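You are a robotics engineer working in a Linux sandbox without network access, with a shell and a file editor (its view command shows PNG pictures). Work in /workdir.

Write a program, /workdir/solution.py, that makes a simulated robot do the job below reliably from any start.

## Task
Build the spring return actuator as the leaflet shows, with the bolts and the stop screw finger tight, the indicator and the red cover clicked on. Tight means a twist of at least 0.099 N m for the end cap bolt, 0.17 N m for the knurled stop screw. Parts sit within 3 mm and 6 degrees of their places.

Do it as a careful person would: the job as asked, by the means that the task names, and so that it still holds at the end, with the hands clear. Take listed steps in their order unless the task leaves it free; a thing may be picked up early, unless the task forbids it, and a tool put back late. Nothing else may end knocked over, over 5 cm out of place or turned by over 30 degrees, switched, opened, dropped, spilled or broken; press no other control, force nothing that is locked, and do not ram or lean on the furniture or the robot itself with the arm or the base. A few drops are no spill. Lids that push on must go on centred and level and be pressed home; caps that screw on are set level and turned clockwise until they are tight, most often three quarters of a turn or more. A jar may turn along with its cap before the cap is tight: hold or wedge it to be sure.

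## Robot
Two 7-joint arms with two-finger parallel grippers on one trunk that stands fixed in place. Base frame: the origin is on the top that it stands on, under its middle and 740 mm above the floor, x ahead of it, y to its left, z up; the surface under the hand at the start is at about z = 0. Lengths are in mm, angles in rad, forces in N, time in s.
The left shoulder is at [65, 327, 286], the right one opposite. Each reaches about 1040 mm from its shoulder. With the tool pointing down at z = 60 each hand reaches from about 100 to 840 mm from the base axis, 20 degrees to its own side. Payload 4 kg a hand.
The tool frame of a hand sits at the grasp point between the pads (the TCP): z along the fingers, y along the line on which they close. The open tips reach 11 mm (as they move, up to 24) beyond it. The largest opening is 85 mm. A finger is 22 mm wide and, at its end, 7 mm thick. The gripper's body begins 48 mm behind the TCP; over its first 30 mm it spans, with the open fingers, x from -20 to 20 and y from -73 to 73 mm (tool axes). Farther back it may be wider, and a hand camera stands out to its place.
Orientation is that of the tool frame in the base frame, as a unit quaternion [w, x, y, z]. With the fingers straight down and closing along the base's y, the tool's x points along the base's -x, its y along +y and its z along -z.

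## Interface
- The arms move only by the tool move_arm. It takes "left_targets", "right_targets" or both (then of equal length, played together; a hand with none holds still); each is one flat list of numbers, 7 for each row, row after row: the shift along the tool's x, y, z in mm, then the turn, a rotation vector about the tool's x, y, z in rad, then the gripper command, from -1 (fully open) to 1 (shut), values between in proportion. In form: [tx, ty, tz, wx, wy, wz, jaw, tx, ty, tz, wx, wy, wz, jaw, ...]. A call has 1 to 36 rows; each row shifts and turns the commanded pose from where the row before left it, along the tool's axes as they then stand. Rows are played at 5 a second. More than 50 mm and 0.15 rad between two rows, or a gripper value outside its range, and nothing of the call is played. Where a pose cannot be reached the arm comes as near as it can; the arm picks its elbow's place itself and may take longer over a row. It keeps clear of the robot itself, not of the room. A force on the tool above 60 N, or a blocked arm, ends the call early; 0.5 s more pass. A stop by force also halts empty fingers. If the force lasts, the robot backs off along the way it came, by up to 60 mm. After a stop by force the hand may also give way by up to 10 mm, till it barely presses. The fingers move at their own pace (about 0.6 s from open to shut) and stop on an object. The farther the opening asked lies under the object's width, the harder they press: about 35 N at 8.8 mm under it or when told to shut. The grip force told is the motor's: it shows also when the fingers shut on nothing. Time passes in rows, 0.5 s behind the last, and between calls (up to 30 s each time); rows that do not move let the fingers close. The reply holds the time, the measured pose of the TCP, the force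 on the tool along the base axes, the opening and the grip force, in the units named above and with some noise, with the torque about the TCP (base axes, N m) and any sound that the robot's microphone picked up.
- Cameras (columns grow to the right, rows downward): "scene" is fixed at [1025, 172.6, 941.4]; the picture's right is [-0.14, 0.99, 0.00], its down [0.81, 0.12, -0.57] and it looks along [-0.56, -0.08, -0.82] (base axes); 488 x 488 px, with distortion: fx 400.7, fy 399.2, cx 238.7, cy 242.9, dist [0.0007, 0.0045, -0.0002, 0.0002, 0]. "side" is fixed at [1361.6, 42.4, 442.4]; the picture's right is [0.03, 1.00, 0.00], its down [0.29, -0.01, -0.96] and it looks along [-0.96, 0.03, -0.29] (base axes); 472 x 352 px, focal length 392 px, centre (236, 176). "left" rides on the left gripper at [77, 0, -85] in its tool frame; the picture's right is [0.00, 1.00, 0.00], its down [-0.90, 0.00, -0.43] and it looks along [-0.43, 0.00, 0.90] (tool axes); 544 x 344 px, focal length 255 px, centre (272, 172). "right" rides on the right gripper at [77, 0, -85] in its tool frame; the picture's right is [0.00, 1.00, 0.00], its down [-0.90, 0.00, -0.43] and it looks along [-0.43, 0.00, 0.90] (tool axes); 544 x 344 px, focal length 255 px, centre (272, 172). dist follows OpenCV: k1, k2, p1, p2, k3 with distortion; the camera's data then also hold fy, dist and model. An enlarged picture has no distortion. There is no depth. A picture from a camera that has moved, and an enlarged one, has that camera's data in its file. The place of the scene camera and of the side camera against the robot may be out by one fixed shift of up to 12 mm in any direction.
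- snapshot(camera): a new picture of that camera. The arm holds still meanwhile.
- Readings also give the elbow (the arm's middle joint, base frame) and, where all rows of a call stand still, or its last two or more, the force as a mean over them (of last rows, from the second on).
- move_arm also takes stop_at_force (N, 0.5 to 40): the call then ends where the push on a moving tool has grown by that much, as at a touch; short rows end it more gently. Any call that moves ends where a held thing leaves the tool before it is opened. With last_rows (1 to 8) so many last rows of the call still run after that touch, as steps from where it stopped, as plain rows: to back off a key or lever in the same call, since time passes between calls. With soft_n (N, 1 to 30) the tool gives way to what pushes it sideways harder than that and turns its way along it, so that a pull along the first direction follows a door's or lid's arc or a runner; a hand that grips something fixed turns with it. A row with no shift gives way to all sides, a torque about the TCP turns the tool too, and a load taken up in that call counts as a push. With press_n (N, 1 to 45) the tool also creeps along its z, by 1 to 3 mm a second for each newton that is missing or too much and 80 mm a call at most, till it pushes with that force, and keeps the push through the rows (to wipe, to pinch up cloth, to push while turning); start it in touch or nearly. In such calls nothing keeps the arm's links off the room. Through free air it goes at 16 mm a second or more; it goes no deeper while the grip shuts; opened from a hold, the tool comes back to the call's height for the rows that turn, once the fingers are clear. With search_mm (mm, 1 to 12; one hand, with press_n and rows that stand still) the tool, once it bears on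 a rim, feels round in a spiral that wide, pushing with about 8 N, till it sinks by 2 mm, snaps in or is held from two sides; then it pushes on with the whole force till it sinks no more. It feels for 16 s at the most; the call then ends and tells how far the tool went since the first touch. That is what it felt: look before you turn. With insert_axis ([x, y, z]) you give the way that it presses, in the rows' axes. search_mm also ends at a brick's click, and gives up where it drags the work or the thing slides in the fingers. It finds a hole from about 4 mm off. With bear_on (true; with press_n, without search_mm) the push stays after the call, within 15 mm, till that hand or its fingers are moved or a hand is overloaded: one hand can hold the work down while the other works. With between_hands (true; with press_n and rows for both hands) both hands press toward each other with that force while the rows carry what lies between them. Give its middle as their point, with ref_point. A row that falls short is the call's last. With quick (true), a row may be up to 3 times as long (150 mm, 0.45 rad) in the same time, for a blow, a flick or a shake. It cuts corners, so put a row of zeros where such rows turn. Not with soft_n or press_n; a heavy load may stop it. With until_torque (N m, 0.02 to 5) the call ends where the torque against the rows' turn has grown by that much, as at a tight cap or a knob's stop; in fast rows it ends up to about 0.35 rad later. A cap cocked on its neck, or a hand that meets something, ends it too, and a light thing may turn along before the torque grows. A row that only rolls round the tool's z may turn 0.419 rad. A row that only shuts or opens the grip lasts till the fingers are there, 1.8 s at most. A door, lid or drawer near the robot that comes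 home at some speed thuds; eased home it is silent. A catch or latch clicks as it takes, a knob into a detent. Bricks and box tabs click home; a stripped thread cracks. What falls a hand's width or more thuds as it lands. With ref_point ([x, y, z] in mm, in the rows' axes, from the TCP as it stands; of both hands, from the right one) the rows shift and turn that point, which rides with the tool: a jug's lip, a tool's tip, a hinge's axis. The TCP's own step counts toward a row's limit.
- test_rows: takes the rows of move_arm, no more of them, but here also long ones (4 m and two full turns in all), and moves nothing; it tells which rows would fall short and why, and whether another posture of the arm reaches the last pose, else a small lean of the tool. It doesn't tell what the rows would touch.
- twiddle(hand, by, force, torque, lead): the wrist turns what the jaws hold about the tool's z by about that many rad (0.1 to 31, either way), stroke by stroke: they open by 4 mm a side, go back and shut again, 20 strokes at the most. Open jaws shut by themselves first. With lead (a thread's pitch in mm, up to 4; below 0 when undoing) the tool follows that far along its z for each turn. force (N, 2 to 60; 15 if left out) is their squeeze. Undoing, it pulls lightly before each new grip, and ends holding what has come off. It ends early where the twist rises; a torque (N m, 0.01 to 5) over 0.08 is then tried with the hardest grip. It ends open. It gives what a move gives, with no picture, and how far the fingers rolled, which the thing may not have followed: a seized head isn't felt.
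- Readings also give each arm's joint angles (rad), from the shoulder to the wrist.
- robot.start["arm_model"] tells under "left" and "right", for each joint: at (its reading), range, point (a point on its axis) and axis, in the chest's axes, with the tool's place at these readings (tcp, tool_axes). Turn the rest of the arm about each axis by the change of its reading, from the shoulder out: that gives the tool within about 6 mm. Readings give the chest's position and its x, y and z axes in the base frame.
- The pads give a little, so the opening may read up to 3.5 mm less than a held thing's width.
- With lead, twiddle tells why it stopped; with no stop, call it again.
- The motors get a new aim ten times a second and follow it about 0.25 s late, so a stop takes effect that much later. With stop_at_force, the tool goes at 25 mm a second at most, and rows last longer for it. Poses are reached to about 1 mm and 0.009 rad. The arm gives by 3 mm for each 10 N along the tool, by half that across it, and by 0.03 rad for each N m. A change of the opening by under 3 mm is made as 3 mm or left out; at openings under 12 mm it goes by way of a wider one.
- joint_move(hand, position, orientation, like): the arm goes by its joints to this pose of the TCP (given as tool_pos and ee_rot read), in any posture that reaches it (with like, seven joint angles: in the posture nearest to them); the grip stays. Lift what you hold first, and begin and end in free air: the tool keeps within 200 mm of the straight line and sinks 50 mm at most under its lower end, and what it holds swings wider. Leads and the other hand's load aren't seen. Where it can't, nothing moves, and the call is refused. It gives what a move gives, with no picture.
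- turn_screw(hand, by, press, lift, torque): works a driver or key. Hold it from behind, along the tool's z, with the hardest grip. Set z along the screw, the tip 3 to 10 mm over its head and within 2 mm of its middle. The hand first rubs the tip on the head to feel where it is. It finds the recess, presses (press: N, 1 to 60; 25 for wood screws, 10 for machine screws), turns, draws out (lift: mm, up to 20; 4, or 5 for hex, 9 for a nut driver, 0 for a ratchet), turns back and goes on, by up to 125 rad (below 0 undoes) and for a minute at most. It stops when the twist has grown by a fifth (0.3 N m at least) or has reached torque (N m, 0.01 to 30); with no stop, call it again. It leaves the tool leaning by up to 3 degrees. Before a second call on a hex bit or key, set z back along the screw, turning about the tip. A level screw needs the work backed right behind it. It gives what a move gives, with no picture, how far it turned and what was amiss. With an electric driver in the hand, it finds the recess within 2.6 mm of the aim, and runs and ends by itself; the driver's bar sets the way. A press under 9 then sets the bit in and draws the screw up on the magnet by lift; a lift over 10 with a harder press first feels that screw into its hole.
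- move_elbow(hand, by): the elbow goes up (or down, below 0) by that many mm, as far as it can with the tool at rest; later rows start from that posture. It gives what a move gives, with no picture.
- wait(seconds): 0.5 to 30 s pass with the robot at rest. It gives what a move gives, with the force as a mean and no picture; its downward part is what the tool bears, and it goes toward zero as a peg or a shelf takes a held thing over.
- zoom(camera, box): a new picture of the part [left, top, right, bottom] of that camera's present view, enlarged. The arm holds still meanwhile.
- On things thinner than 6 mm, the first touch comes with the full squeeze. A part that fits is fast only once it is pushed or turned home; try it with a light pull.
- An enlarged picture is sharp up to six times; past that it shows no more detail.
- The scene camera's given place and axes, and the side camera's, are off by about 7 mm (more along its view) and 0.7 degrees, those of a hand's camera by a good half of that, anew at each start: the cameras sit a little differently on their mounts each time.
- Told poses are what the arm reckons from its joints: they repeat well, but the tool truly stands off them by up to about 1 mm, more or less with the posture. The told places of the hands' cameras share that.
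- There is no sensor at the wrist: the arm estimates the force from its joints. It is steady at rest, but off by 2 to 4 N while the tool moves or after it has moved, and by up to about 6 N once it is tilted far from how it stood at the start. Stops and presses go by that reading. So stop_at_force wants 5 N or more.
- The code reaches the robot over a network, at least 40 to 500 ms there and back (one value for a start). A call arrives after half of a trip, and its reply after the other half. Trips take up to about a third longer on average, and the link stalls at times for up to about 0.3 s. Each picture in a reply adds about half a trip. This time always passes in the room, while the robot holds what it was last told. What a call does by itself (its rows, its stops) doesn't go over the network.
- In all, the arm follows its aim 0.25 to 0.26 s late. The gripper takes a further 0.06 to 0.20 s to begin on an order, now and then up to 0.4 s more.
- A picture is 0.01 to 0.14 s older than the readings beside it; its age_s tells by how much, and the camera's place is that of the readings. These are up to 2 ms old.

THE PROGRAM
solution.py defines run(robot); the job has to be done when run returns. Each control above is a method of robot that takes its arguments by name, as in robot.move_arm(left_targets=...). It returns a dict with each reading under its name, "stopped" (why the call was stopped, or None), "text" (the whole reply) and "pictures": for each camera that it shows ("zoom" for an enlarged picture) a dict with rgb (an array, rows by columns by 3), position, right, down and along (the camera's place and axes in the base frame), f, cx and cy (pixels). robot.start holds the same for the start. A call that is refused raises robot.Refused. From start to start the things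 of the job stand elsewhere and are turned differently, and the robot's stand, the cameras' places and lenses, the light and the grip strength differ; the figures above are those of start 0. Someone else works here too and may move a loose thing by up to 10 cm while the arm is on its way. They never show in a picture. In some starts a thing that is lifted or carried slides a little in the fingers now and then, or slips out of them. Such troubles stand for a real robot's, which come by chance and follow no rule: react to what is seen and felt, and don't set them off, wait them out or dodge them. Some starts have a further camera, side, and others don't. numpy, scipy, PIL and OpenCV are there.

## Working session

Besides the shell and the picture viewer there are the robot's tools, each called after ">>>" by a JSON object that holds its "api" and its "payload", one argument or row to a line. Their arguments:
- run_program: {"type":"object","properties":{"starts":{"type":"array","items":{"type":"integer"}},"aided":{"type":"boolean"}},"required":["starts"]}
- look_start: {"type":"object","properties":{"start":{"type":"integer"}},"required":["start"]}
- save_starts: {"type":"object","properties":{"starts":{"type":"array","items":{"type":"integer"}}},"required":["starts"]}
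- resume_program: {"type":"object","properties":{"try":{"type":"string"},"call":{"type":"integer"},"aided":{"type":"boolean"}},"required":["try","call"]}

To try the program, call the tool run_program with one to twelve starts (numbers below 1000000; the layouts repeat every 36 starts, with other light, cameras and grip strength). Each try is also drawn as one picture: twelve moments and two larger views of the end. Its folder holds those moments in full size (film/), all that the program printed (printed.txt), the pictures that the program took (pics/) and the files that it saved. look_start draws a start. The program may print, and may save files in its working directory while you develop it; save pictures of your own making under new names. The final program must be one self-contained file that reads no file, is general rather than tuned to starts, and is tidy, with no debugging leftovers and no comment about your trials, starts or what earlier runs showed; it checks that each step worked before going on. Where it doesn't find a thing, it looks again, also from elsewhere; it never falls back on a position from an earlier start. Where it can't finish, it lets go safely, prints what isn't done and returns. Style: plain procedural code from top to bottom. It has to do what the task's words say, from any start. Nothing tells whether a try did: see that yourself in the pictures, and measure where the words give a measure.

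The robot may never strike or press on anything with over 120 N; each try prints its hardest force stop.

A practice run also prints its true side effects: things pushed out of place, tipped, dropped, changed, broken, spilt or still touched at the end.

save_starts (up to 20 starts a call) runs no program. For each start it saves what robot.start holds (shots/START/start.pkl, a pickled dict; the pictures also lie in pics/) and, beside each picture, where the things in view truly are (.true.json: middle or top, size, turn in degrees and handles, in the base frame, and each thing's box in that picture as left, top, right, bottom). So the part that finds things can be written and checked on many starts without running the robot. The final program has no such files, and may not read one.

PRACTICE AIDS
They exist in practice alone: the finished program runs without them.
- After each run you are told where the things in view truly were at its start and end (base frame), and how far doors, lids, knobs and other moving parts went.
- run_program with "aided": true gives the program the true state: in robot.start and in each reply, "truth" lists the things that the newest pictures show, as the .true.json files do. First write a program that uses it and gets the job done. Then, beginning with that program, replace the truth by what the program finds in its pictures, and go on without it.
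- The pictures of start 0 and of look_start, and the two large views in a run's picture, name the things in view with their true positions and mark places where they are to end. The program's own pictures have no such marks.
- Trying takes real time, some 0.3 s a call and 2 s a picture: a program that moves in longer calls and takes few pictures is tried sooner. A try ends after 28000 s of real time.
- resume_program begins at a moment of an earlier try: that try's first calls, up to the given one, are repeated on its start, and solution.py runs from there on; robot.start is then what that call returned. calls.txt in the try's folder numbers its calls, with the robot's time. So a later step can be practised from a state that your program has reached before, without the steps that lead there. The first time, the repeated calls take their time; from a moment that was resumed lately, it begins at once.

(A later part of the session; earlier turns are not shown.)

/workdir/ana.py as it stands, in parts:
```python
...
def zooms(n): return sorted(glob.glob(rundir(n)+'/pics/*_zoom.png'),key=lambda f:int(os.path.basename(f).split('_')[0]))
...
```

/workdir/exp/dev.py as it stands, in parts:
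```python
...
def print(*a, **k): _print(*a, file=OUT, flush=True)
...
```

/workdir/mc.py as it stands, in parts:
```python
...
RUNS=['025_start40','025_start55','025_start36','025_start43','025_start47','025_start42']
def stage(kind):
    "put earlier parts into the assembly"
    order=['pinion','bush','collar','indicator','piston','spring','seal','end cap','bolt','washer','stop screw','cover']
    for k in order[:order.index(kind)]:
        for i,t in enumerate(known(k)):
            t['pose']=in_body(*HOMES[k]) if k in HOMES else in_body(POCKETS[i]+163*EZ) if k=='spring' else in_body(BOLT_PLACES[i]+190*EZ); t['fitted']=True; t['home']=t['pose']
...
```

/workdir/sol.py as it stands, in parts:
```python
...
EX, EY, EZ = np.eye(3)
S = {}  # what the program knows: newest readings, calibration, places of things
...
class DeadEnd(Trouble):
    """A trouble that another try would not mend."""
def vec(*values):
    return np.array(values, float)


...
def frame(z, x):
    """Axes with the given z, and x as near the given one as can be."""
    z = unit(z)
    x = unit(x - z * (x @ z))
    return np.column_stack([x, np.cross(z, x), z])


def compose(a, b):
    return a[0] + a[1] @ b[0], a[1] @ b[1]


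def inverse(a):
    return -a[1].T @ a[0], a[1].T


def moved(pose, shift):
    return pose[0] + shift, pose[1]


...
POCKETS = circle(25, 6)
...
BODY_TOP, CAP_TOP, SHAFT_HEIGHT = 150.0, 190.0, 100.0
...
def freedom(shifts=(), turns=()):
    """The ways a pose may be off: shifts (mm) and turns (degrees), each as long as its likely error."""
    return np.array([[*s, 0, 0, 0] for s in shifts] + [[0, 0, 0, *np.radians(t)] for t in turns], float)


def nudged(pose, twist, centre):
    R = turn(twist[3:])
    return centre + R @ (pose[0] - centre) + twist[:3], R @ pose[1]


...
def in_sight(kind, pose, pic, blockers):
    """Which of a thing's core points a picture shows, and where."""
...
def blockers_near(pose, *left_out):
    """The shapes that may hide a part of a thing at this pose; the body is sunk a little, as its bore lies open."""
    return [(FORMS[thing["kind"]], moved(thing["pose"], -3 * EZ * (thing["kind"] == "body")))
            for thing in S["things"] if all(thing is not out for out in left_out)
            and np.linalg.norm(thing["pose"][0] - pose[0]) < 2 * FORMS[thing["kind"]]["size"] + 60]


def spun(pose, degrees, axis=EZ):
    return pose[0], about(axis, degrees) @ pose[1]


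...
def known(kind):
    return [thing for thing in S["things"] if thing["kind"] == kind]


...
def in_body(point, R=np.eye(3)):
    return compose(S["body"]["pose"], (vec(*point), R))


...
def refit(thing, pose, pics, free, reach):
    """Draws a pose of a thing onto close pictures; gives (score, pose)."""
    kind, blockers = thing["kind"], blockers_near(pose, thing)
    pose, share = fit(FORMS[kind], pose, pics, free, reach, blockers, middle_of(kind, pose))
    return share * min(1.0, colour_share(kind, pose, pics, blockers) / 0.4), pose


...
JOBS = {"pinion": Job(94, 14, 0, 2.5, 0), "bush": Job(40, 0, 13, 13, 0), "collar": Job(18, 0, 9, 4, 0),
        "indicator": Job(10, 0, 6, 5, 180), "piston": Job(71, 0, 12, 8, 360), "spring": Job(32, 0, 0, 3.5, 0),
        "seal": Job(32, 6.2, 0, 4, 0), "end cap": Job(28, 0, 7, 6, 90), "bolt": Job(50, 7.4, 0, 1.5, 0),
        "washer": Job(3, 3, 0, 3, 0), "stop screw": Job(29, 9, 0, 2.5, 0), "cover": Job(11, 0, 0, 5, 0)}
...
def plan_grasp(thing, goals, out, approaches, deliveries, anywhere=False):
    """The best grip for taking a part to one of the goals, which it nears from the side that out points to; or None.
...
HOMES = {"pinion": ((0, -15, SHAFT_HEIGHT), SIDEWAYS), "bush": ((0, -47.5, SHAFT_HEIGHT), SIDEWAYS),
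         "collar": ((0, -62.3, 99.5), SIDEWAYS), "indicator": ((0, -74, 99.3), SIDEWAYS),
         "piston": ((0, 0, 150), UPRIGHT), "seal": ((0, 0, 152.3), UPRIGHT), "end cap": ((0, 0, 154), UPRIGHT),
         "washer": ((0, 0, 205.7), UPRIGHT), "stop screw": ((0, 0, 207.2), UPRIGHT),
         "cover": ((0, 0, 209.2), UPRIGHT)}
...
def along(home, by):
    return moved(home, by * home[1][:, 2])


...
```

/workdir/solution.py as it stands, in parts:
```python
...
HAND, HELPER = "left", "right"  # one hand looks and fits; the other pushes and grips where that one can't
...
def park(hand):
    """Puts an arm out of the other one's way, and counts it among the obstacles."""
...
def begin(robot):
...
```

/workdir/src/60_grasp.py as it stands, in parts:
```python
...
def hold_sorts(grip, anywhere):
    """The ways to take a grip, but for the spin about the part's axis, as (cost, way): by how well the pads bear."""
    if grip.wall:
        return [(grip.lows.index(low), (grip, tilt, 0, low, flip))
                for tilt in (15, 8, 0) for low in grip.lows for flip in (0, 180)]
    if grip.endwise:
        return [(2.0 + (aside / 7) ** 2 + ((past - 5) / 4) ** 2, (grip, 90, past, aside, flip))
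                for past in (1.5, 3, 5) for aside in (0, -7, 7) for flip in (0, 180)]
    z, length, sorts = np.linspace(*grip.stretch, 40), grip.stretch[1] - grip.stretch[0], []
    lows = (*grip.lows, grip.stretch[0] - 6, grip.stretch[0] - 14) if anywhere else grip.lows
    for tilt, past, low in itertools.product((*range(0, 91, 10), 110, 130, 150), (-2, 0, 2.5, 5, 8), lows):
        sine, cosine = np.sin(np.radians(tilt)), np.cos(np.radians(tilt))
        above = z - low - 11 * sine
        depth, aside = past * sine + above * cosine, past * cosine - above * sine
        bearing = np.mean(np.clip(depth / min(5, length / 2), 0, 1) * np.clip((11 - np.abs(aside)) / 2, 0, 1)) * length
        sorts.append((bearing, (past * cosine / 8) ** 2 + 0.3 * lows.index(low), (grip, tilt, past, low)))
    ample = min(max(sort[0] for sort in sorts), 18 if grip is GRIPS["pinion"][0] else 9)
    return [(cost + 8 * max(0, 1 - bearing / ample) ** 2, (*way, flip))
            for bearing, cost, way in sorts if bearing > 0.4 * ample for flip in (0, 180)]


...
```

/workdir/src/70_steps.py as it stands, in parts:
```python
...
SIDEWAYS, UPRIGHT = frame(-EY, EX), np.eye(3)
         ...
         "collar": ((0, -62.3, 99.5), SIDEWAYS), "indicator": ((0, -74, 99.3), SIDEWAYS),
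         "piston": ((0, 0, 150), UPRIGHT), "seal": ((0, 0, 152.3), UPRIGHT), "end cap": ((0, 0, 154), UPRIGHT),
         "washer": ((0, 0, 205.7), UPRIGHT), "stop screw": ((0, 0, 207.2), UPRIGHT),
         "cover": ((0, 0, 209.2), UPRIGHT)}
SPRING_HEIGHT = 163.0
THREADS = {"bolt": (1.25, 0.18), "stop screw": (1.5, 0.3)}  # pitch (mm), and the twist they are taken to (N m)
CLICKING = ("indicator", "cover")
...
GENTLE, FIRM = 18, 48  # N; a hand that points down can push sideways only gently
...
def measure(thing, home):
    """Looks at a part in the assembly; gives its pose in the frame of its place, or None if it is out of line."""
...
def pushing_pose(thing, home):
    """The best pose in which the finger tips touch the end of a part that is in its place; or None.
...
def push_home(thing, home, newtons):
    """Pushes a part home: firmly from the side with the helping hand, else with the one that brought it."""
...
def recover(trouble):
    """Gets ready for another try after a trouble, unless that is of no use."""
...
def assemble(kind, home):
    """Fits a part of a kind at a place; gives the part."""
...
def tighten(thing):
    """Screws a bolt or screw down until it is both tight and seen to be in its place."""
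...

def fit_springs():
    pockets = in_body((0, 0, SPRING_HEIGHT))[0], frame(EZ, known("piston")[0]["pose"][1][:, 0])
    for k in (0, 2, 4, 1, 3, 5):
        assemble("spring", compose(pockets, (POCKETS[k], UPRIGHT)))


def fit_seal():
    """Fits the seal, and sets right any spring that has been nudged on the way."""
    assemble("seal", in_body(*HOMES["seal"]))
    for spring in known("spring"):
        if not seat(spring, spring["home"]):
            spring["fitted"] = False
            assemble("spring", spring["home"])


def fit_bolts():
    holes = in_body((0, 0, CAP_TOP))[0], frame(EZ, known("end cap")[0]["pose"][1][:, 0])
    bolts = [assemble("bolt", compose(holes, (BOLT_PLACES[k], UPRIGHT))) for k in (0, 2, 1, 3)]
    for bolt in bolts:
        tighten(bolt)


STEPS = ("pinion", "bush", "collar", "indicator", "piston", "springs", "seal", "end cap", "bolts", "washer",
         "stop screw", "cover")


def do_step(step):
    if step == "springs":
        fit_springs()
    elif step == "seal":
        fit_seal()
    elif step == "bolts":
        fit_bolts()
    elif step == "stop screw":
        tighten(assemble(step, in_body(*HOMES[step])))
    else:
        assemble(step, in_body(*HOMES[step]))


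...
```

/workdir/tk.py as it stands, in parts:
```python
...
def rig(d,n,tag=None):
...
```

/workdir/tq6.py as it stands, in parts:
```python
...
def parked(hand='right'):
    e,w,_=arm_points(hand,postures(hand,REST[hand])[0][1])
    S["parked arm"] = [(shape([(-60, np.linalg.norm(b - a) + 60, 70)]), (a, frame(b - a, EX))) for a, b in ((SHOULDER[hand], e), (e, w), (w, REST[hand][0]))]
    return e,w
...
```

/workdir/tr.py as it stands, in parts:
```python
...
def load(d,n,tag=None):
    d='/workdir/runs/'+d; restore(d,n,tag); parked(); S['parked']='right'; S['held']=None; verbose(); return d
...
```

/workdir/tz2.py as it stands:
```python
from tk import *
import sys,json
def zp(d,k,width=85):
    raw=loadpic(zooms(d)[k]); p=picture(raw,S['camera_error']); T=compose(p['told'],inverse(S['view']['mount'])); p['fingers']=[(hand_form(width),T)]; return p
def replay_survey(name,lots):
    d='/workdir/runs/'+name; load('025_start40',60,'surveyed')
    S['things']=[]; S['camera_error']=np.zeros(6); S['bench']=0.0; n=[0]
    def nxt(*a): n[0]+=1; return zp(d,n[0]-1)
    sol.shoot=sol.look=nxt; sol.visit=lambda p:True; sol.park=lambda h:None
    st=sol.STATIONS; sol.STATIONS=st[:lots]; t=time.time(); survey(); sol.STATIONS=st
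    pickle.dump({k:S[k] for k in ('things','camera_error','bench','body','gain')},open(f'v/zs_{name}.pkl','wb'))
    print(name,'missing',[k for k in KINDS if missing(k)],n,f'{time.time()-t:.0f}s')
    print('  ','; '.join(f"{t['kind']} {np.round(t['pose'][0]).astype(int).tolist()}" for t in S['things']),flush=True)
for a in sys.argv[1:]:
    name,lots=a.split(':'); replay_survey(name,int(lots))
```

View /workdir/runs/030_start89/film.png

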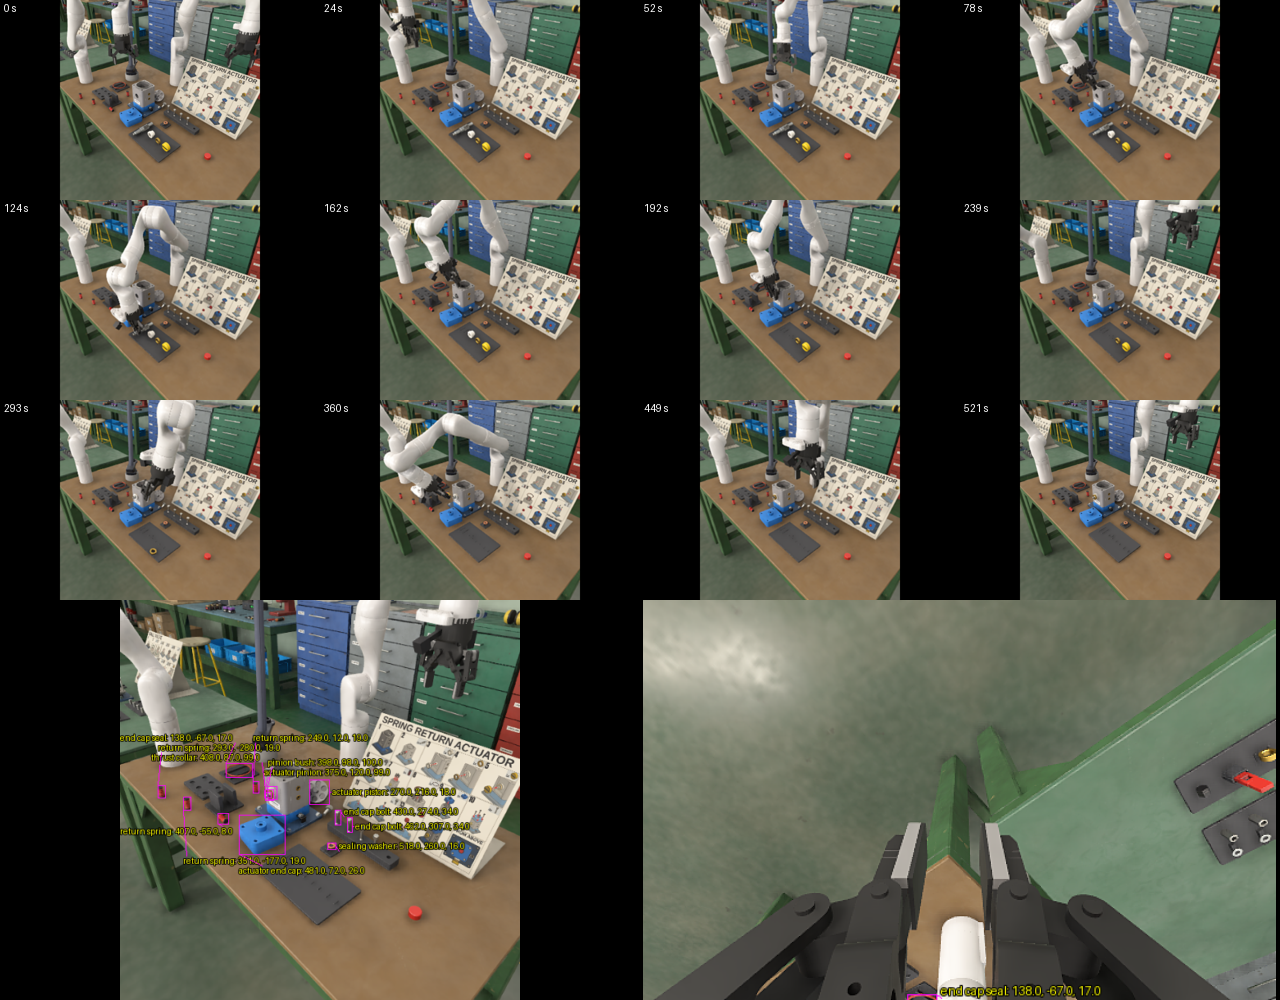

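```bash
cd /workdir; cat mz.py; python3 mz.py 4 0.55 030:89:140-176/1; cat /tmp/s101.txt
```

```text
"mz.py cols scale RUN:START:a-b[/step] (picture numbers, for runs without log)"
from ana import *
import sys
from PIL import ImageDraw
cols,sc=int(sys.argv[1]),float(sys.argv[2]); ims=[]
for a in sys.argv[3:]:
    r,s,cs=a.split(':'); Z=zooms(f'/workdir/runs/{r}_start{s}')
    for c in cs.split(','):
        c,_,st=c.partition('/'); lo,_,hi=c.partition('-')
        for n in range(int(lo),min(int(hi or lo)+1,len(Z)),int(st or 1)):
            im=Image.open(Z[n]).convert('RGB').resize((int(544*sc),int(344*sc))); ImageDraw.Draw(im).text((3,3),f'{s}:{n}',fill=(255,255,0)); ims.append(im)
w,h=ims[0].size; W=Image.new('RGB',(w*cols,h*-(-len(ims)//cols)))
for k,im in enumerate(ims): W.paste(im,(w*(k%cols),h*(k//cols)))
W.save(fresh())
      leaflet B[270. 180. 131.] up[-0.    0.85  0.53] z@57 T58.0 0.47
      leaflet B[330. 226. 129.] up[-0.    0.85  0.53] z@-94 T57.9 0.81
030_start101 missing ['spring'] [28] 70s
   body [399, 167, 0]; foot [399, 167, 0]; leaflet [474, 560, 129]; end cap [252, 77, 0]; piston [292, 233, 36]; tray [665, 241, -1]; rack [531, 375, 0]; spring plate [267, -124, 0]; seal plate [173, -31, 0]; piston holder [368, -35, 0]; washer stand [554, 296, 0]; pinion [608, 184, 19]; indicator [724, 301, 24]; bush [645, 229, 23]; collar [686, 262, 21]; seal [172, -26, 17]; cover [637, 336, 0]; spring [446, 69, 18]; spring [169, -165, 19]; spring [497, -37, 19]; spring [526, 39, 19]; spring [352, -60, 25]; washer [553, 296, 15]; bolt [563, 407, 54]; bolt [531, 375, 54]; bolt [498, 343, 54]; bolt [466, 310, 54]; stop screw [693, 355, 17]
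```

View /workdir/v/a.png

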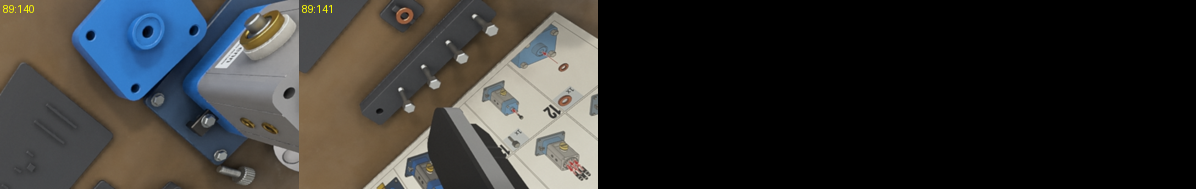

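```bash
cd /workdir; grep zoom runs/030_start89/calls.txt | awk '{print NR-1":"$1}' | tr '\n' ' ' | cut -c1-900; n=$(grep zoom runs/030_start89/calls.txt | awk '$1==140{print NR-1}'); echo; echo $n; python3 mz.py 4 0.6 030:89:$n-$((n+15))/1
```

```text
0:5 1:6 2:7 3:8 4:9 5:11 6:12 7:13 8:14 9:15 10:17 11:18 12:19 13:20 14:21 15:23 16:24 17:25 18:26 19:27 20:29 21:31 22:33 23:35 24:37 25:39 26:41 27:43 28:45 29:47 30:50 31:52 32:55 33:60 34:68 35:70 36:83 37:85 38:87 39:89 40:93 41:95 42:98 43:102 44:114 45:116 46:136 47:138 48:140 49:143 50:147 51:149 52:152 53:158 54:159 55:160 56:161 57:162 58:164 59:165 60:166 61:167 62:168 63:170 64:171 65:172 66:173 67:174 68:176 69:180 70:183 71:188 72:190 73:193 74:198 75:205 76:207 77:218 78:220 79:222 80:224 81:226 82:228 83:230 84:232 85:233 86:234 87:235 88:236 89:238 90:239 91:240 92:241 93:242 94:244 95:245 96:246 97:247 98:248 99:250 100:252 101:254 102:256 103:257 104:258 105:259 106:260 107:262 108:263 109:264 110:265 111:266 112:268 113:269 114:270 115:271 116:272 117:274 118:275 119:276 120:277 121:278 122:280 123:281 124:282 125:283 126:284 127:286 128:287 129:288 130:289 131:290 13

48
```

View /workdir/v/a.png

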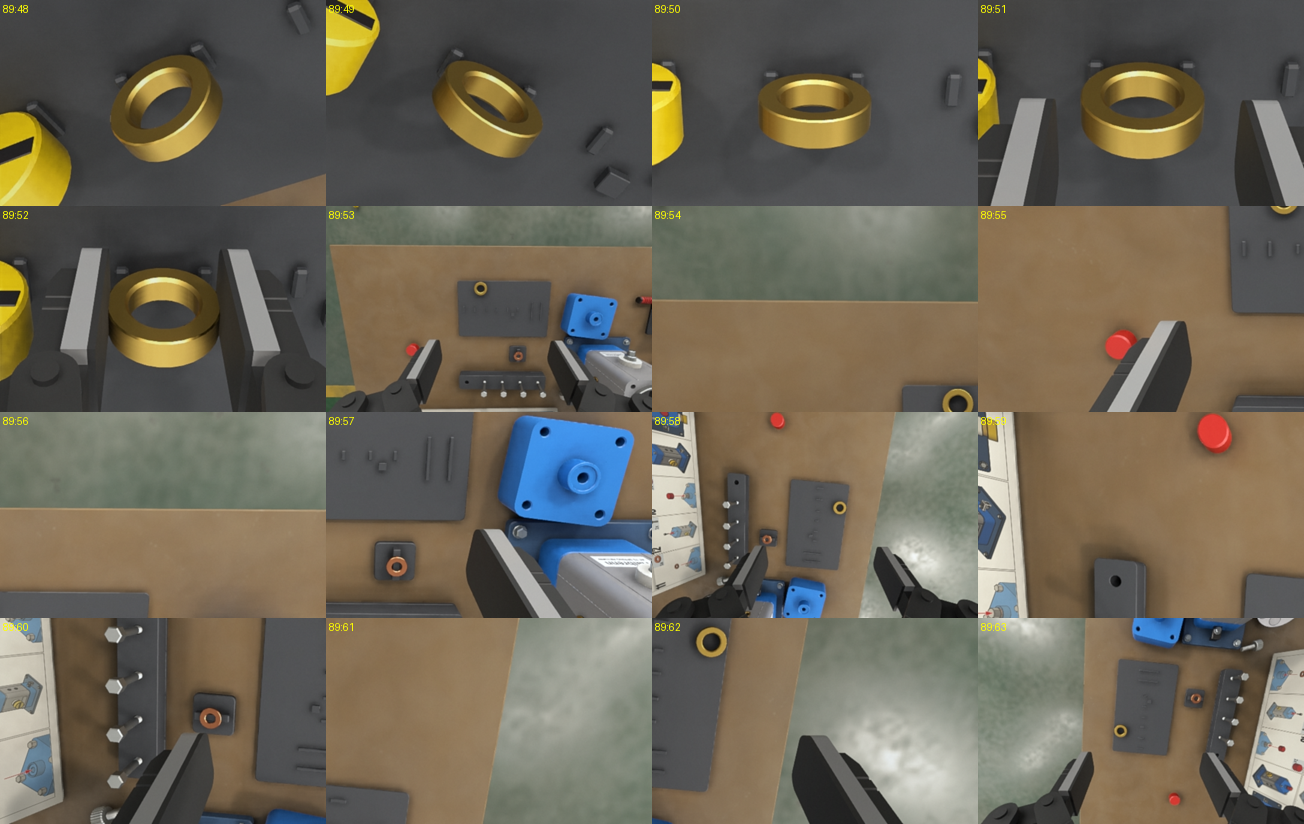

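```bash
cd /workdir; export OMP_NUM_THREADS=1; cat > ty3.py <<'E'
from tk import *
import sys
def trial(rng,turn_by,sd,follow):
    rig('027_start29',80,'surveyed'); stage('seal'); th=known('seal')[0]; th['sunk']=0; job=JOBS['seal']
    p=known('piston')[0]; p['pose']=spun(p['pose'],turn_by,EZ)
    for i,s in enumerate(known('spring')): s['pose']=moved(compose((p['pose'][0]+13*EZ,p['pose'][1]),(POCKETS[i],np.eye(3))),vec(*rng.normal(0,sd,2),0))
    home=in_body(*HOMES['seal'])
    if follow: home=home[0],p['pose'][1]
    goals=[along(spun(home,sp,EZ),job.short) for sp in range(0,360,15)]
    g=plan_grasp(th,goals,EZ,{},{}); return g and (g['way'][0],g['way'][2])
rng=np.random.default_rng(0); follow=int(sys.argv[1])
for turn_by in (0,2,3,5): print(follow,turn_by,[trial(rng,turn_by,sd,follow) for sd in (0,0.3,0.6,0.6,1,1)],flush=True)
E
python3 ty3.py 0 & python3 ty3.py 1; wait; cat runs/030_start96/printed.txt | cut -c1-110; python3 mz.py 6 0.4 030:96:52-105/1
```

```text
1 0 [(15, -3.8), (15, -3.8), (15, -3.8), (15, -3.8), (15, -3.8), (15, -3.8)]
0 0 [(15, -3.8), (15, -3.8), (15, -3.8), (15, -3.8), (15, -3.8), (15, -3.8)]
0 2 [None, (15, -1.4), (15, -2.8), None, (15, -2.8), (15, -3.8)]
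1 2 [(15, -3.8), (15, -3.8), (15, -3.8), (15, -3.8), (15, -3.8), (15, -3.8)]
0 3 [None, None, (15, -2.8), (15, -3.8), (15, -1.4), (15, -3.8)]
1 3 [(15, -3.8), (15, -3.8), (15, -3.8), (15, -3.8), (15, -3.8), (15, -3.8)]
0 5 [None, None, (15, -1.4), (15, -1.4), None, (15, -3.8)]
1 5 [(15, -3.8), (15, -3.8), (15, -3.8), (15, -2.8), (15, -3.8), (15, -3.8)]
Trying again: a move was cut short (stopped (left hand): the held thing left the tool; the commanded pose is n
Trying again: a move was cut short (stopped (left hand): the held thing left the tool; the commanded pose is n
Trying again: a move was cut short (stopped in row 3 (left hand): the held thing left the tool; the commanded 
Trying again: a move was cut short (stopped in row 3 (left hand): the held thing left the tool; the commanded 
Taking another way: it found no way there; nothing moved.
Taking another way: it found no way there; nothing moved.
Trying again: a move was cut short (stopped (left hand): the held thing left the tool; the commanded pose is n
Trying again: a move was cut short (stopped in row 3 (left hand): the held thing left the tool; the commanded 
Trying again: a move was cut short (stopped (left hand): the held thing left the tool; the commanded pose is n
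Trying again: the fingers did not close on the washer.
Trying again: the fingers did not close on the washer.
Trying again: the fingers did not close on the washer.
Trying again: a move was cut short (stopped (left hand): the held thing left the tool; the commanded pose is n
Trying again: a move was cut short (stopped (left hand): the held thing left the tool; the commanded pose is n
The actuator is built.
```

View /workdir/v/a.png

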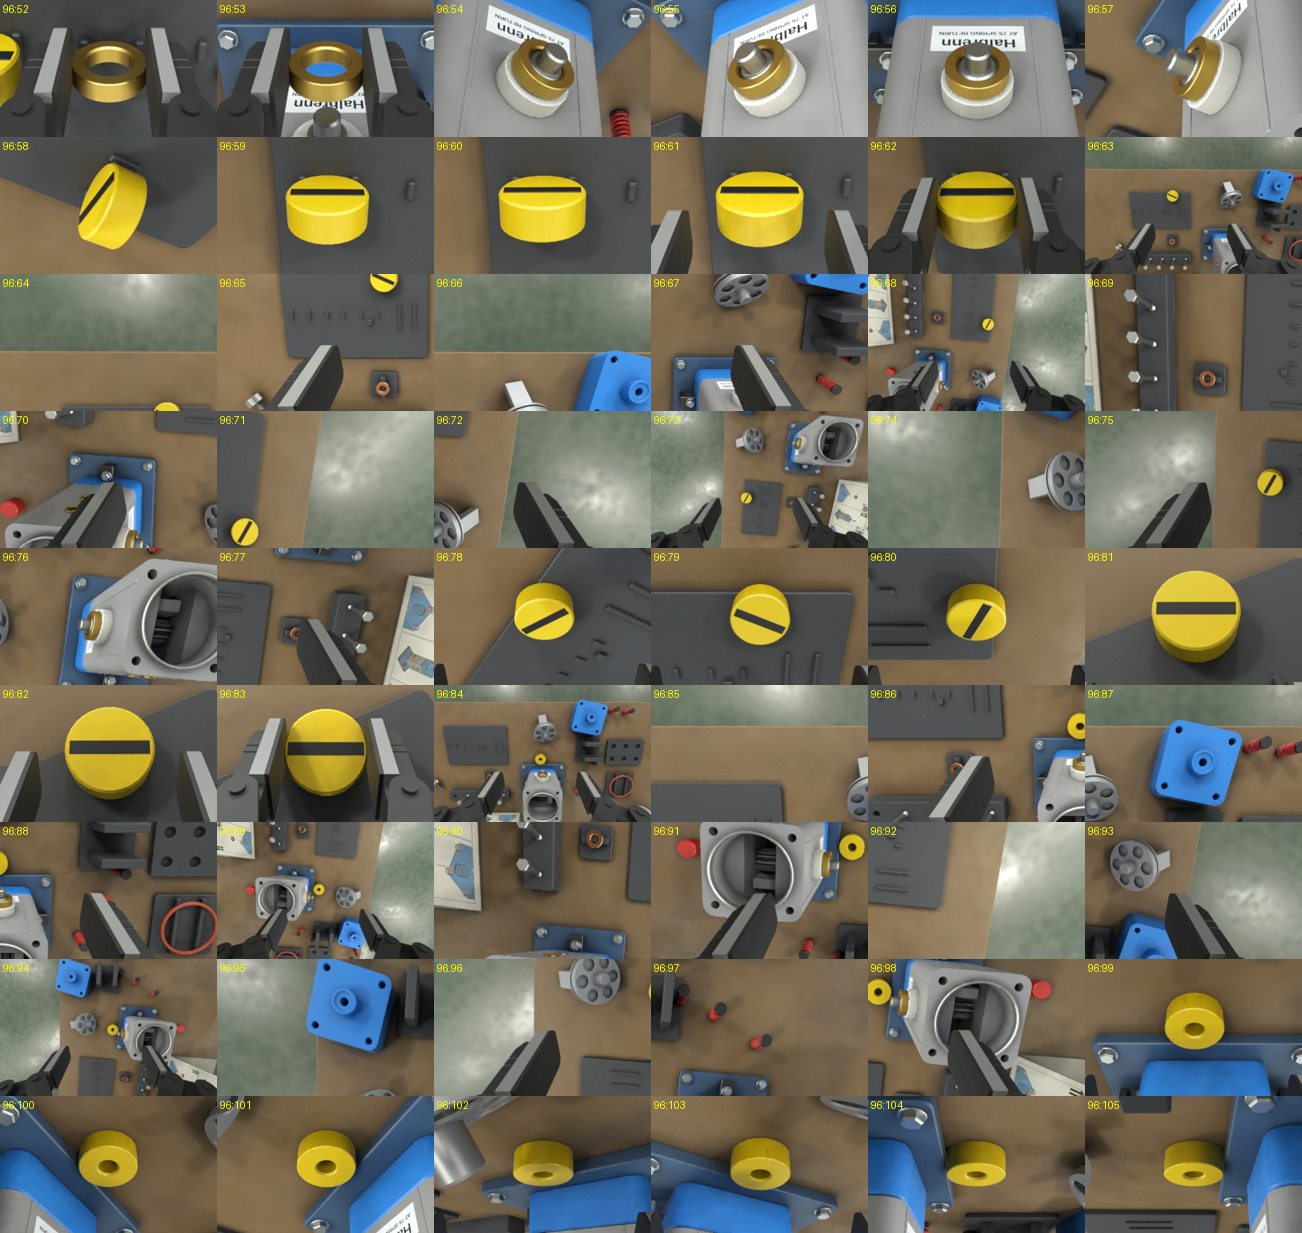

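```bash
cd /workdir; python3 mz.py 6 0.4 030:96:106-165/1; grep zoom runs/030_start96/calls.txt | awk 'NR>106&&NR<167{print NR-1":"$1}' | tr '\n' ' '
```

```text
106:276 107:278 108:281 109:293 110:296 111:300 112:302 113:305 114:310 115:319 116:321 117:339 118:341 119:343 120:345 121:348 122:350 123:353 124:358 125:359 126:360 127:361 128:362 129:364 130:365 131:366 132:367 133:368 134:370 135:371 136:372 137:373 138:374 139:376 140:378 141:380 142:383 143:385 144:388 145:393 146:406 147:408 148:418 149:420 150:422 151:424 152:428 153:430 154:433 155:437 156:444 157:446 158:449 159:451 160:455 161:457 162:460 163:466 164:467 165:468 
```

View /workdir/v/a.png

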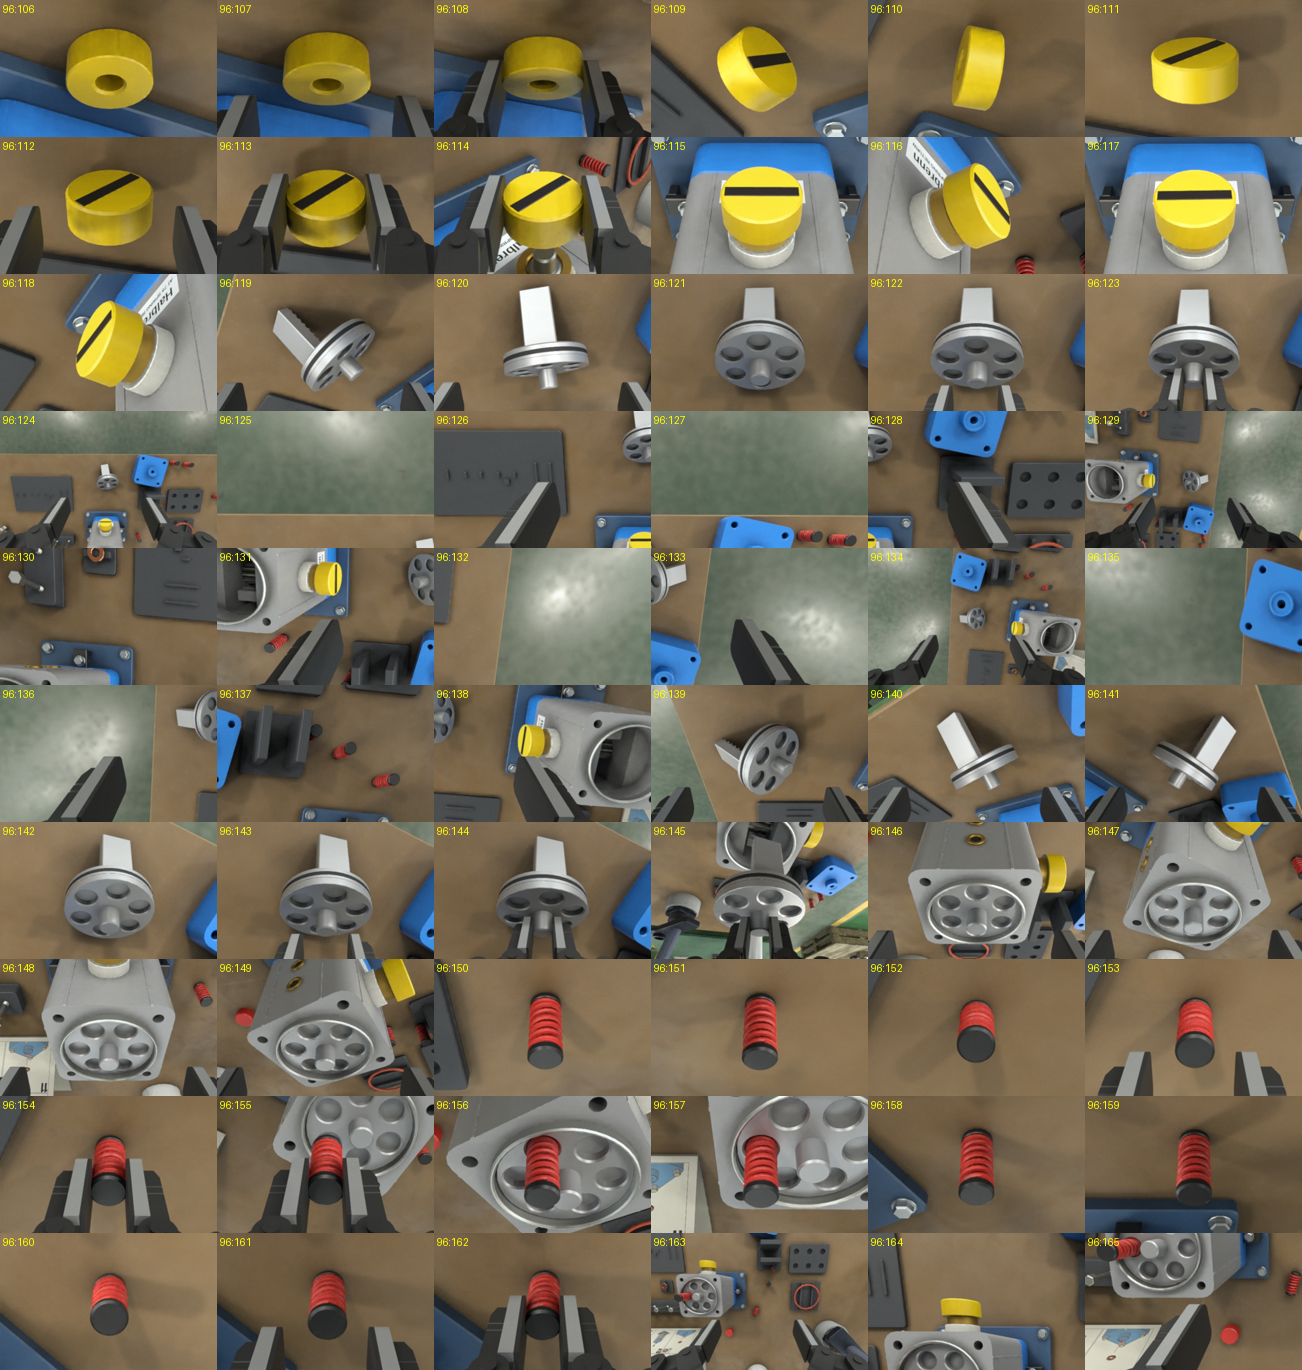

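```bash
cd /workdir; export OMP_NUM_THREADS=1; cat tz7.py; sed -i 's/^for a in sys.argv\[1:\]:/for a in sys.argv[1:] if __name__=="__main__" else ():/' tz2.py; python3 tz2.py 030_start96:1 | tail -2; cat > ty4.py <<'E'
from tz2 import *
d='/workdir/runs/030_start96'; load('025_start40',60,'surveyed'); S.update(pickle.load(open('v/zs_030_start96.pkl','rb'))); S['body']=known('body')[0]; stage('piston')
th=known('indicator')[0]; home=in_body(*HOMES['indicator']); *across,axis=home[1].T
N=len(zooms(d)); print(N)
for ks in [(115,116),(117,118),(131,138),(146,147,148,149),(164,)]+[tuple(range(k,min(k+12,N))) for k in range(166,N,12)]:
    pics=[zp(d,k) for k in ks]; pics=[p for p in pics if in_sight('indicator',home,p,blockers_near(home,th))[0].mean()>0.5]
    if not pics: continue
    sc,pose=max((refit(th,along(home,o),pics,freedom([2*axis,0.3*across[0],0.3*across[1]]),1.5) for o in (0,2,4)),key=lambda e:e[0])
    print(ks[0],len(pics),round(sc,2),np.round(compose(inverse(home),pose)[0],1))
E
python3 ty4.py
```

```text
from tk import *
from PIL import Image, ImageDraw
load('025_start40',60,'surveyed'); rows=[]
for s in (72,74,75,76,77,78,79,81,82,84,85,136):
    d=f'/workdir/runs/029_start{s}'; Z=zooms(d)
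    calls=[l.split() for l in open(d+'/calls.txt')]; z=-1; last_tw=None
    for c in calls:
        z+=c[3]=='zoom'
        if c[3]=='twiddle': last_tw=z
    def blue(k):
        a=np.asarray(Image.open(Z[k]).convert('RGB').resize((68,43)),float)[8:35,17:51]; return ((a[...,2]>1.5*a[...,0])).mean()
    def red(k):
        a=np.asarray(Image.open(Z[k]).convert('RGB').resize((68,43)),float); return ((a[...,0]>1.9*a[...,1])).mean()
    # last picture of the springs before the cap is looked at
    cap=next(k for k in range(140,len(Z)) if blue(k)>0.45 and red(k-1)>0.05)
    rows.append((s,[cap-13,last_tw+1,len(Z)-1],Z))
W=Image.new('RGB',(6*300,6*190))
for i,(s,ks,Z) in enumerate(rows):
    for j,k in enumerate(ks):
        im=Image.open(Z[k]).convert('RGB').resize((300,190)); ImageDraw.Draw(im).text((3,3),f'{s}:{k}',fill='yellow'); W.paste(im,(300*(3*(i%2)+j),190*(i//2)))
W.save('v/c.png')
030_start96 missing [] [28] 64s
   body [400, 167, 0]; foot [400, 167, 0]; leaflet [458, 541, 129]; end cap [455, -99, 0]; piston [519, 36, 37]; tray [666, 241, 0]; rack [532, 375, 0]; spring plate [266, -123, 0]; seal plate [174, -31, 0]; piston holder [369, -35, -1]; washer stand [554, 296, 0]; pinion [609, 184, 19]; indicator [725, 301, 24]; bush [646, 229, 22]; collar [687, 262, 20]; seal [175, -31, 17]; cover [277, 269, 0]; spring [305, 34, 19]; spring [199, -216, 19]; spring [280, 103, 19]; spring [377, -210, 19]; spring [413, -180, 19]; spring [330, -14, 25]; washer [554, 295, 15]; bolt [564, 407, 54]; bolt [500, 342, 54]; bolt [467, 310, 54]; bolt [532, 375, 54]; stop screw [681, 463, 11]
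468
115 2 0.84 [0.  0.1 1.4]
117 2 0.84 [-0.1  0.4  0.4]
131 2 0.51 [0.1 0.  0.6]
146 2 0.54 [-0.3  0.3  0.5]
164 1 0.54 [0.1 0.  0.6]
166 3 0.58 [0.1 0.  1.4]
226 2 0.56 [0.3 0.2 0.9]
238 2 0.6 [0.1 0.  2.2]
250 4 0.59 [-0.1  0.   2.1]
262 3 0.68 [-0.   0.1  2.1]
322 1 0.65 [-0.   0.   2.1]
334 1 0.73 [ 0.1 -0.   1.9]
346 1 0.67 [-0.2  0.1  2.1]
370 2 0.62 [-0.   0.   2.3]
394 2 0.59 [-0.   0.1  1.9]
406 4 0.54 [-0.   0.   2.2]
430 2 0.72 [0. 0. 2.]
```

```bash
cd /workdir; export OMP_NUM_THREADS=1; cat ed.py; python3 - <<'E'
def sub(f,a,b):
    s=open(f).read(); assert s.count(a)==1,(f,a,s.count(a)); open(f,'w').write(s.replace(a,b))
f='src/70_steps.py'
sub(f,'''"piston": ((0, 0, 150), UPRIGHT), "seal": ((0, 0, 152.3), UPRIGHT), "end cap": ((0, 0, 154), UPRIGHT),
         "washer": ((0, 0, 205.7), UPRIGHT), "stop screw": ((0, 0, 207.2), UPRIGHT),
         "cover": ((0, 0, 209.2), UPRIGHT)}
SPRING_HEIGHT = 163.0
''','''"piston": ((0, 0, 150), UPRIGHT), "end cap": ((0, 0, 154), UPRIGHT), "washer": ((0, 0, 205.7), UPRIGHT),
         "stop screw": ((0, 0, 207.2), UPRIGHT), "cover": ((0, 0, 209.2), UPRIGHT)}
SPRING_HEIGHT, SEAL_HEIGHT = 163.0, 152.3
''')
sub(f,'''def fit_springs():
    pockets = in_body((0, 0, SPRING_HEIGHT))[0], frame(EZ, known("piston")[0]["pose"][1][:, 0])
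''','''def turned_like(kind, height):
    """A place on the body's axis, turned as a fitted part was seen to be."""
    return in_body((0, 0, height))[0], frame(EZ, known(kind)[0]["pose"][1][:, 0])


def fit_springs():
    pockets = turned_like("piston", SPRING_HEIGHT)
''')
sub(f,'''    """Fits the seal, and sets right any spring that has been nudged on the way."""
    assemble("seal", in_body(*HOMES["seal"]))
''','''    """Fits the seal, the inner finger passing between two springs, and sets right any spring that has been nudged."""
    assemble("seal", turned_like("piston", SEAL_HEIGHT))
''')
sub(f,'''    holes = in_body((0, 0, CAP_TOP))[0], frame(EZ, known("end cap")[0]["pose"][1][:, 0])
''','''    holes = turned_like("end cap", CAP_TOP)
''')
sub(f,'''STEPS = ("pinion", "bush", "collar", "indicator", "piston", "springs", "seal", "end cap", "bolts", "washer",
         "stop screw", "cover")
''','''def check_pinion():
    """The pinion has some end play: where it has crept out, it is pushed back by the indicator on its end."""
    indicator = known("indicator")[0]
    for _ in range(3):
        try:
            off = measure(indicator, indicator["home"])
            if off is not None and off[0][2] < 1.5:
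                return
            push_home(indicator, indicator["home"], FIRM)
        except (Trouble, S["robot"].Refused) as trouble:
            recover(trouble)
    raise DeadEnd("the pinion is not seen to be in its place")


STEPS = ("pinion", "bush", "collar", "indicator", "piston", "springs", "seal", "end cap", "bolts", "washer",
         "stop screw", "cover", "last check")
''')
sub(f,'''        tighten(assemble(step, in_body(*HOMES[step])))
''','''        tighten(assemble(step, in_body(*HOMES[step])))
    elif step == "last check":
        check_pinion()
''')
f='src/60_grasp.py'
sub(f,'''        return [(grip.lows.index(low), (grip, tilt, 0, low, flip))
                for tilt in (15, 8, 0) for low in grip.lows for flip in (0, 180)]''','''        return [(grip.lows.index(low) + 4 * (tilt > 15), (grip, tilt, 0, low, flip))
                for tilt in (25, 15, 8, 0) for low in grip.lows for flip in (0, 180)]''')
E
grep -n 'HOMES' src/*.py; cat mk.sh; ./mk.sh /dev/null; sed -i "s/^def stage(kind):/HOMES.setdefault('seal',((0,0,152.3),np.eye(3)))\ndef stage(kind):/" mc.py
cat > ty5.py <<'E'
from tk import *
import sys
rng=np.random.default_rng(int(sys.argv[1])); names=['027_start%d'%s for s in (29,31,32,33,34,35,60,63)]+['022_start%d'%s for s in (1,2,4,5,7,9,10,13)]
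for name in names[int(sys.argv[1])::2]:
  out=[]
  for sd,outw in ((0.3,0),(0.7,0),(0.3,0.8),(0.3,1.5)):
    rig(name,80,'surveyed'); stage('seal'); th=known('seal')[0]; th['sunk']=0; job=JOBS['seal']
    p=known('piston')[0]; p['pose']=spun(p['pose'],rng.uniform(-5,5),EZ)
    for i,s in enumerate(known('spring')): s['pose']=moved(compose((p['pose'][0]+13*EZ,p['pose'][1]),(POCKETS[i]*(1+outw/25),np.eye(3))),vec(*rng.normal(0,sd,2),0))
    home=turned_like('piston',SEAL_HEIGHT)
    goals=[along(spun(home,sp,EZ),job.short) for sp in range(0,360,15)]
    g=plan_grasp(th,goals,EZ,{},{}); out.append(g and (g['way'][0],g['way'][2]))
  rig(name,80,'surveyed'); stage('cover'); c=known('cover')[0]; c['pose']=in_body(*HOMES['cover']); ind=known('indicator')[0]
  parked('left'); S['parked']='left'; r=pushing_pose(ind,ind['home'])
  print(name,out,'helper push',r is not None,flush=True)
E
python3 ty5.py 0 & python3 ty5.py 1; wait
```

```text
def sub(p,*pairs):
    s=open(p).read()
    for a,b in pairs:
        assert s.count(a)==1,(p,a,s.count(a))
        s=s.replace(a,b)
    open(p,'w').write(s)
def between(p,a,b):
    s=open(p).read(); i=s.index(a); return s[i:s.index(b,i)] if b else s[i:]
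src/70_steps.py:6:HOMES = {"pinion": ((0, -15, SHAFT_HEIGHT), SIDEWAYS), "bush": ((0, -47.5, SHAFT_HEIGHT), SIDEWAYS),
src/70_steps.py:349:        tighten(assemble(step, in_body(*HOMES[step])))
src/70_steps.py:353:        assemble(step, in_body(*HOMES[step]))
#!/bin/bash
# mk.sh exp/file.py : dev build ; mk.sh : final build (note() lines dropped)
cd /workdir
if [ -z "$1" ]; then cat src/*.py | grep -v '^ *note(' > solution.py; else cat src/*.py exp/dev.py "$@" > solution.py; fi
(cat src/*.py; echo "def note(*a): pass") > sol.py
python3 -c "import ast;ast.parse(open('solution.py').read())"
027_start31 [(15, -3.8), (15, -3.8), (15, -3.8), (15, -2.8)] helper push True
027_start29 [(15, -3.8), (15, -3.8), (15, -2.8), (15, -3.8)] helper push True
027_start33 [(15, -3.8), (15, -3.8), (15, -2.8), (15, -2.8)] helper push True
027_start32 [(15, -3.8), (15, -3.8), (15, -3.8), (15, -1.4)] helper push True
027_start35 [(15, -3.8), (15, -3.8), (15, -2.8), (15, -3.8)] helper push True
027_start34 [(15, -3.8), (15, -3.8), (15, -3.8), (15, -2.8)] helper push True
027_start63 [(15, -3.8), (15, -3.8), (15, -3.8), (15, -2.8)] helper push True
027_start60 [(15, -3.8), (15, -3.8), (15, -3.8), (15, -2.8)] helper push True
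022_start1 [(15, -3.8), (15, -3.8), (15, -3.8), (15, -2.8)] helper push True
022_start2 [(15, -3.8), (15, -3.8), (15, -1.4), (15, -1.4)] helper push True
022_start4 [(15, -3.8), (15, -3.8), (15, -2.8), (15, -1.4)] helper push True
022_start5 [(15, -3.8), (15, -3.8), (15, -3.8), (15, -1.4)] helper push True
022_start7 [(15, -3.8), (15, -3.8), (15, -3.8), (15, -1.4)] helper push True
022_start9 [(15, -3.8), (15, -3.8), (15, -2.8), (15, -2.8)] helper push True
022_start10 [(15, -3.8), (15, -3.8), (15, -2.8), (15, -1.4)] helper push True
022_start13 [(15, -3.8), (15, -3.8), (15, -2.8), (15, -3.8)] helper push True
```

```bash
cd /workdir; export OMP_NUM_THREADS=1; python3 - <<'E'
from ed import sub
sub('src/60_grasp.py',('''        return [(grip.lows.index(low) + 4 * (tilt > 15), (grip, tilt, 0, low, flip))
                for tilt in (25, 15, 8, 0) for low in grip.lows for flip in (0, 180)]''','''        return [(grip.lows.index(low), (grip, tilt, 0, low, flip))
                for tilt in (15, 8, 0) for low in grip.lows for flip in (0, 180)]'''))
E
./mk.sh; cp solution.py keep_final_E.py; rm -rf bak/src_E; cp -r src bak/src_E; awk 'length>120' solution.py; diff keep_final_D.py keep_final_E.py | wc -l
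python3 - <<'E'
from tk import *
load('025_start40',60,'surveyed'); S.update(pickle.load(open('v/zs_030_start96.pkl','rb'))); S['body']=known('body')[0]; stage('cover')
c=known('cover')[0]; c.update(pose=in_body(*HOMES['cover']),fitted=True)
T=[(t['kind'],t['pose'][0].round(3).tolist(),t['pose'][1].round(6).tolist()) for t in S['things']]
open('exp/last.py','w').write(f'''

def note(*a):
    print(*a)


def run(robot):
    robot.start["pictures"] = robot.snapshot(camera="left")["pictures"]
    begin(robot)
    S["camera_error"], S["bench"], S["gain"] = np.array({S['camera_error'].tolist()}), {float(S['bench'])}, np.array({S['gain'].tolist()})
    for kind, p, R in {T}:
        pose = np.array(p), np.array(R)
        S["things"].append(dict(kind=kind, pose=pose, home=pose, fitted=kind in JOBS, astray=False, score=1.0))
    S["body"] = known("body")[0]
    park(HELPER)
    check_pinion()
    park(HAND)
    print("checked")
''')
E
cat src/*.py exp/last.py > solution.py; tail -3 runs/030_start96/calls.txt
```

```text
51
1407 3458.3 s joint_move
1408 3458.4 s zoom
1409 3466.5 s joint_move
```

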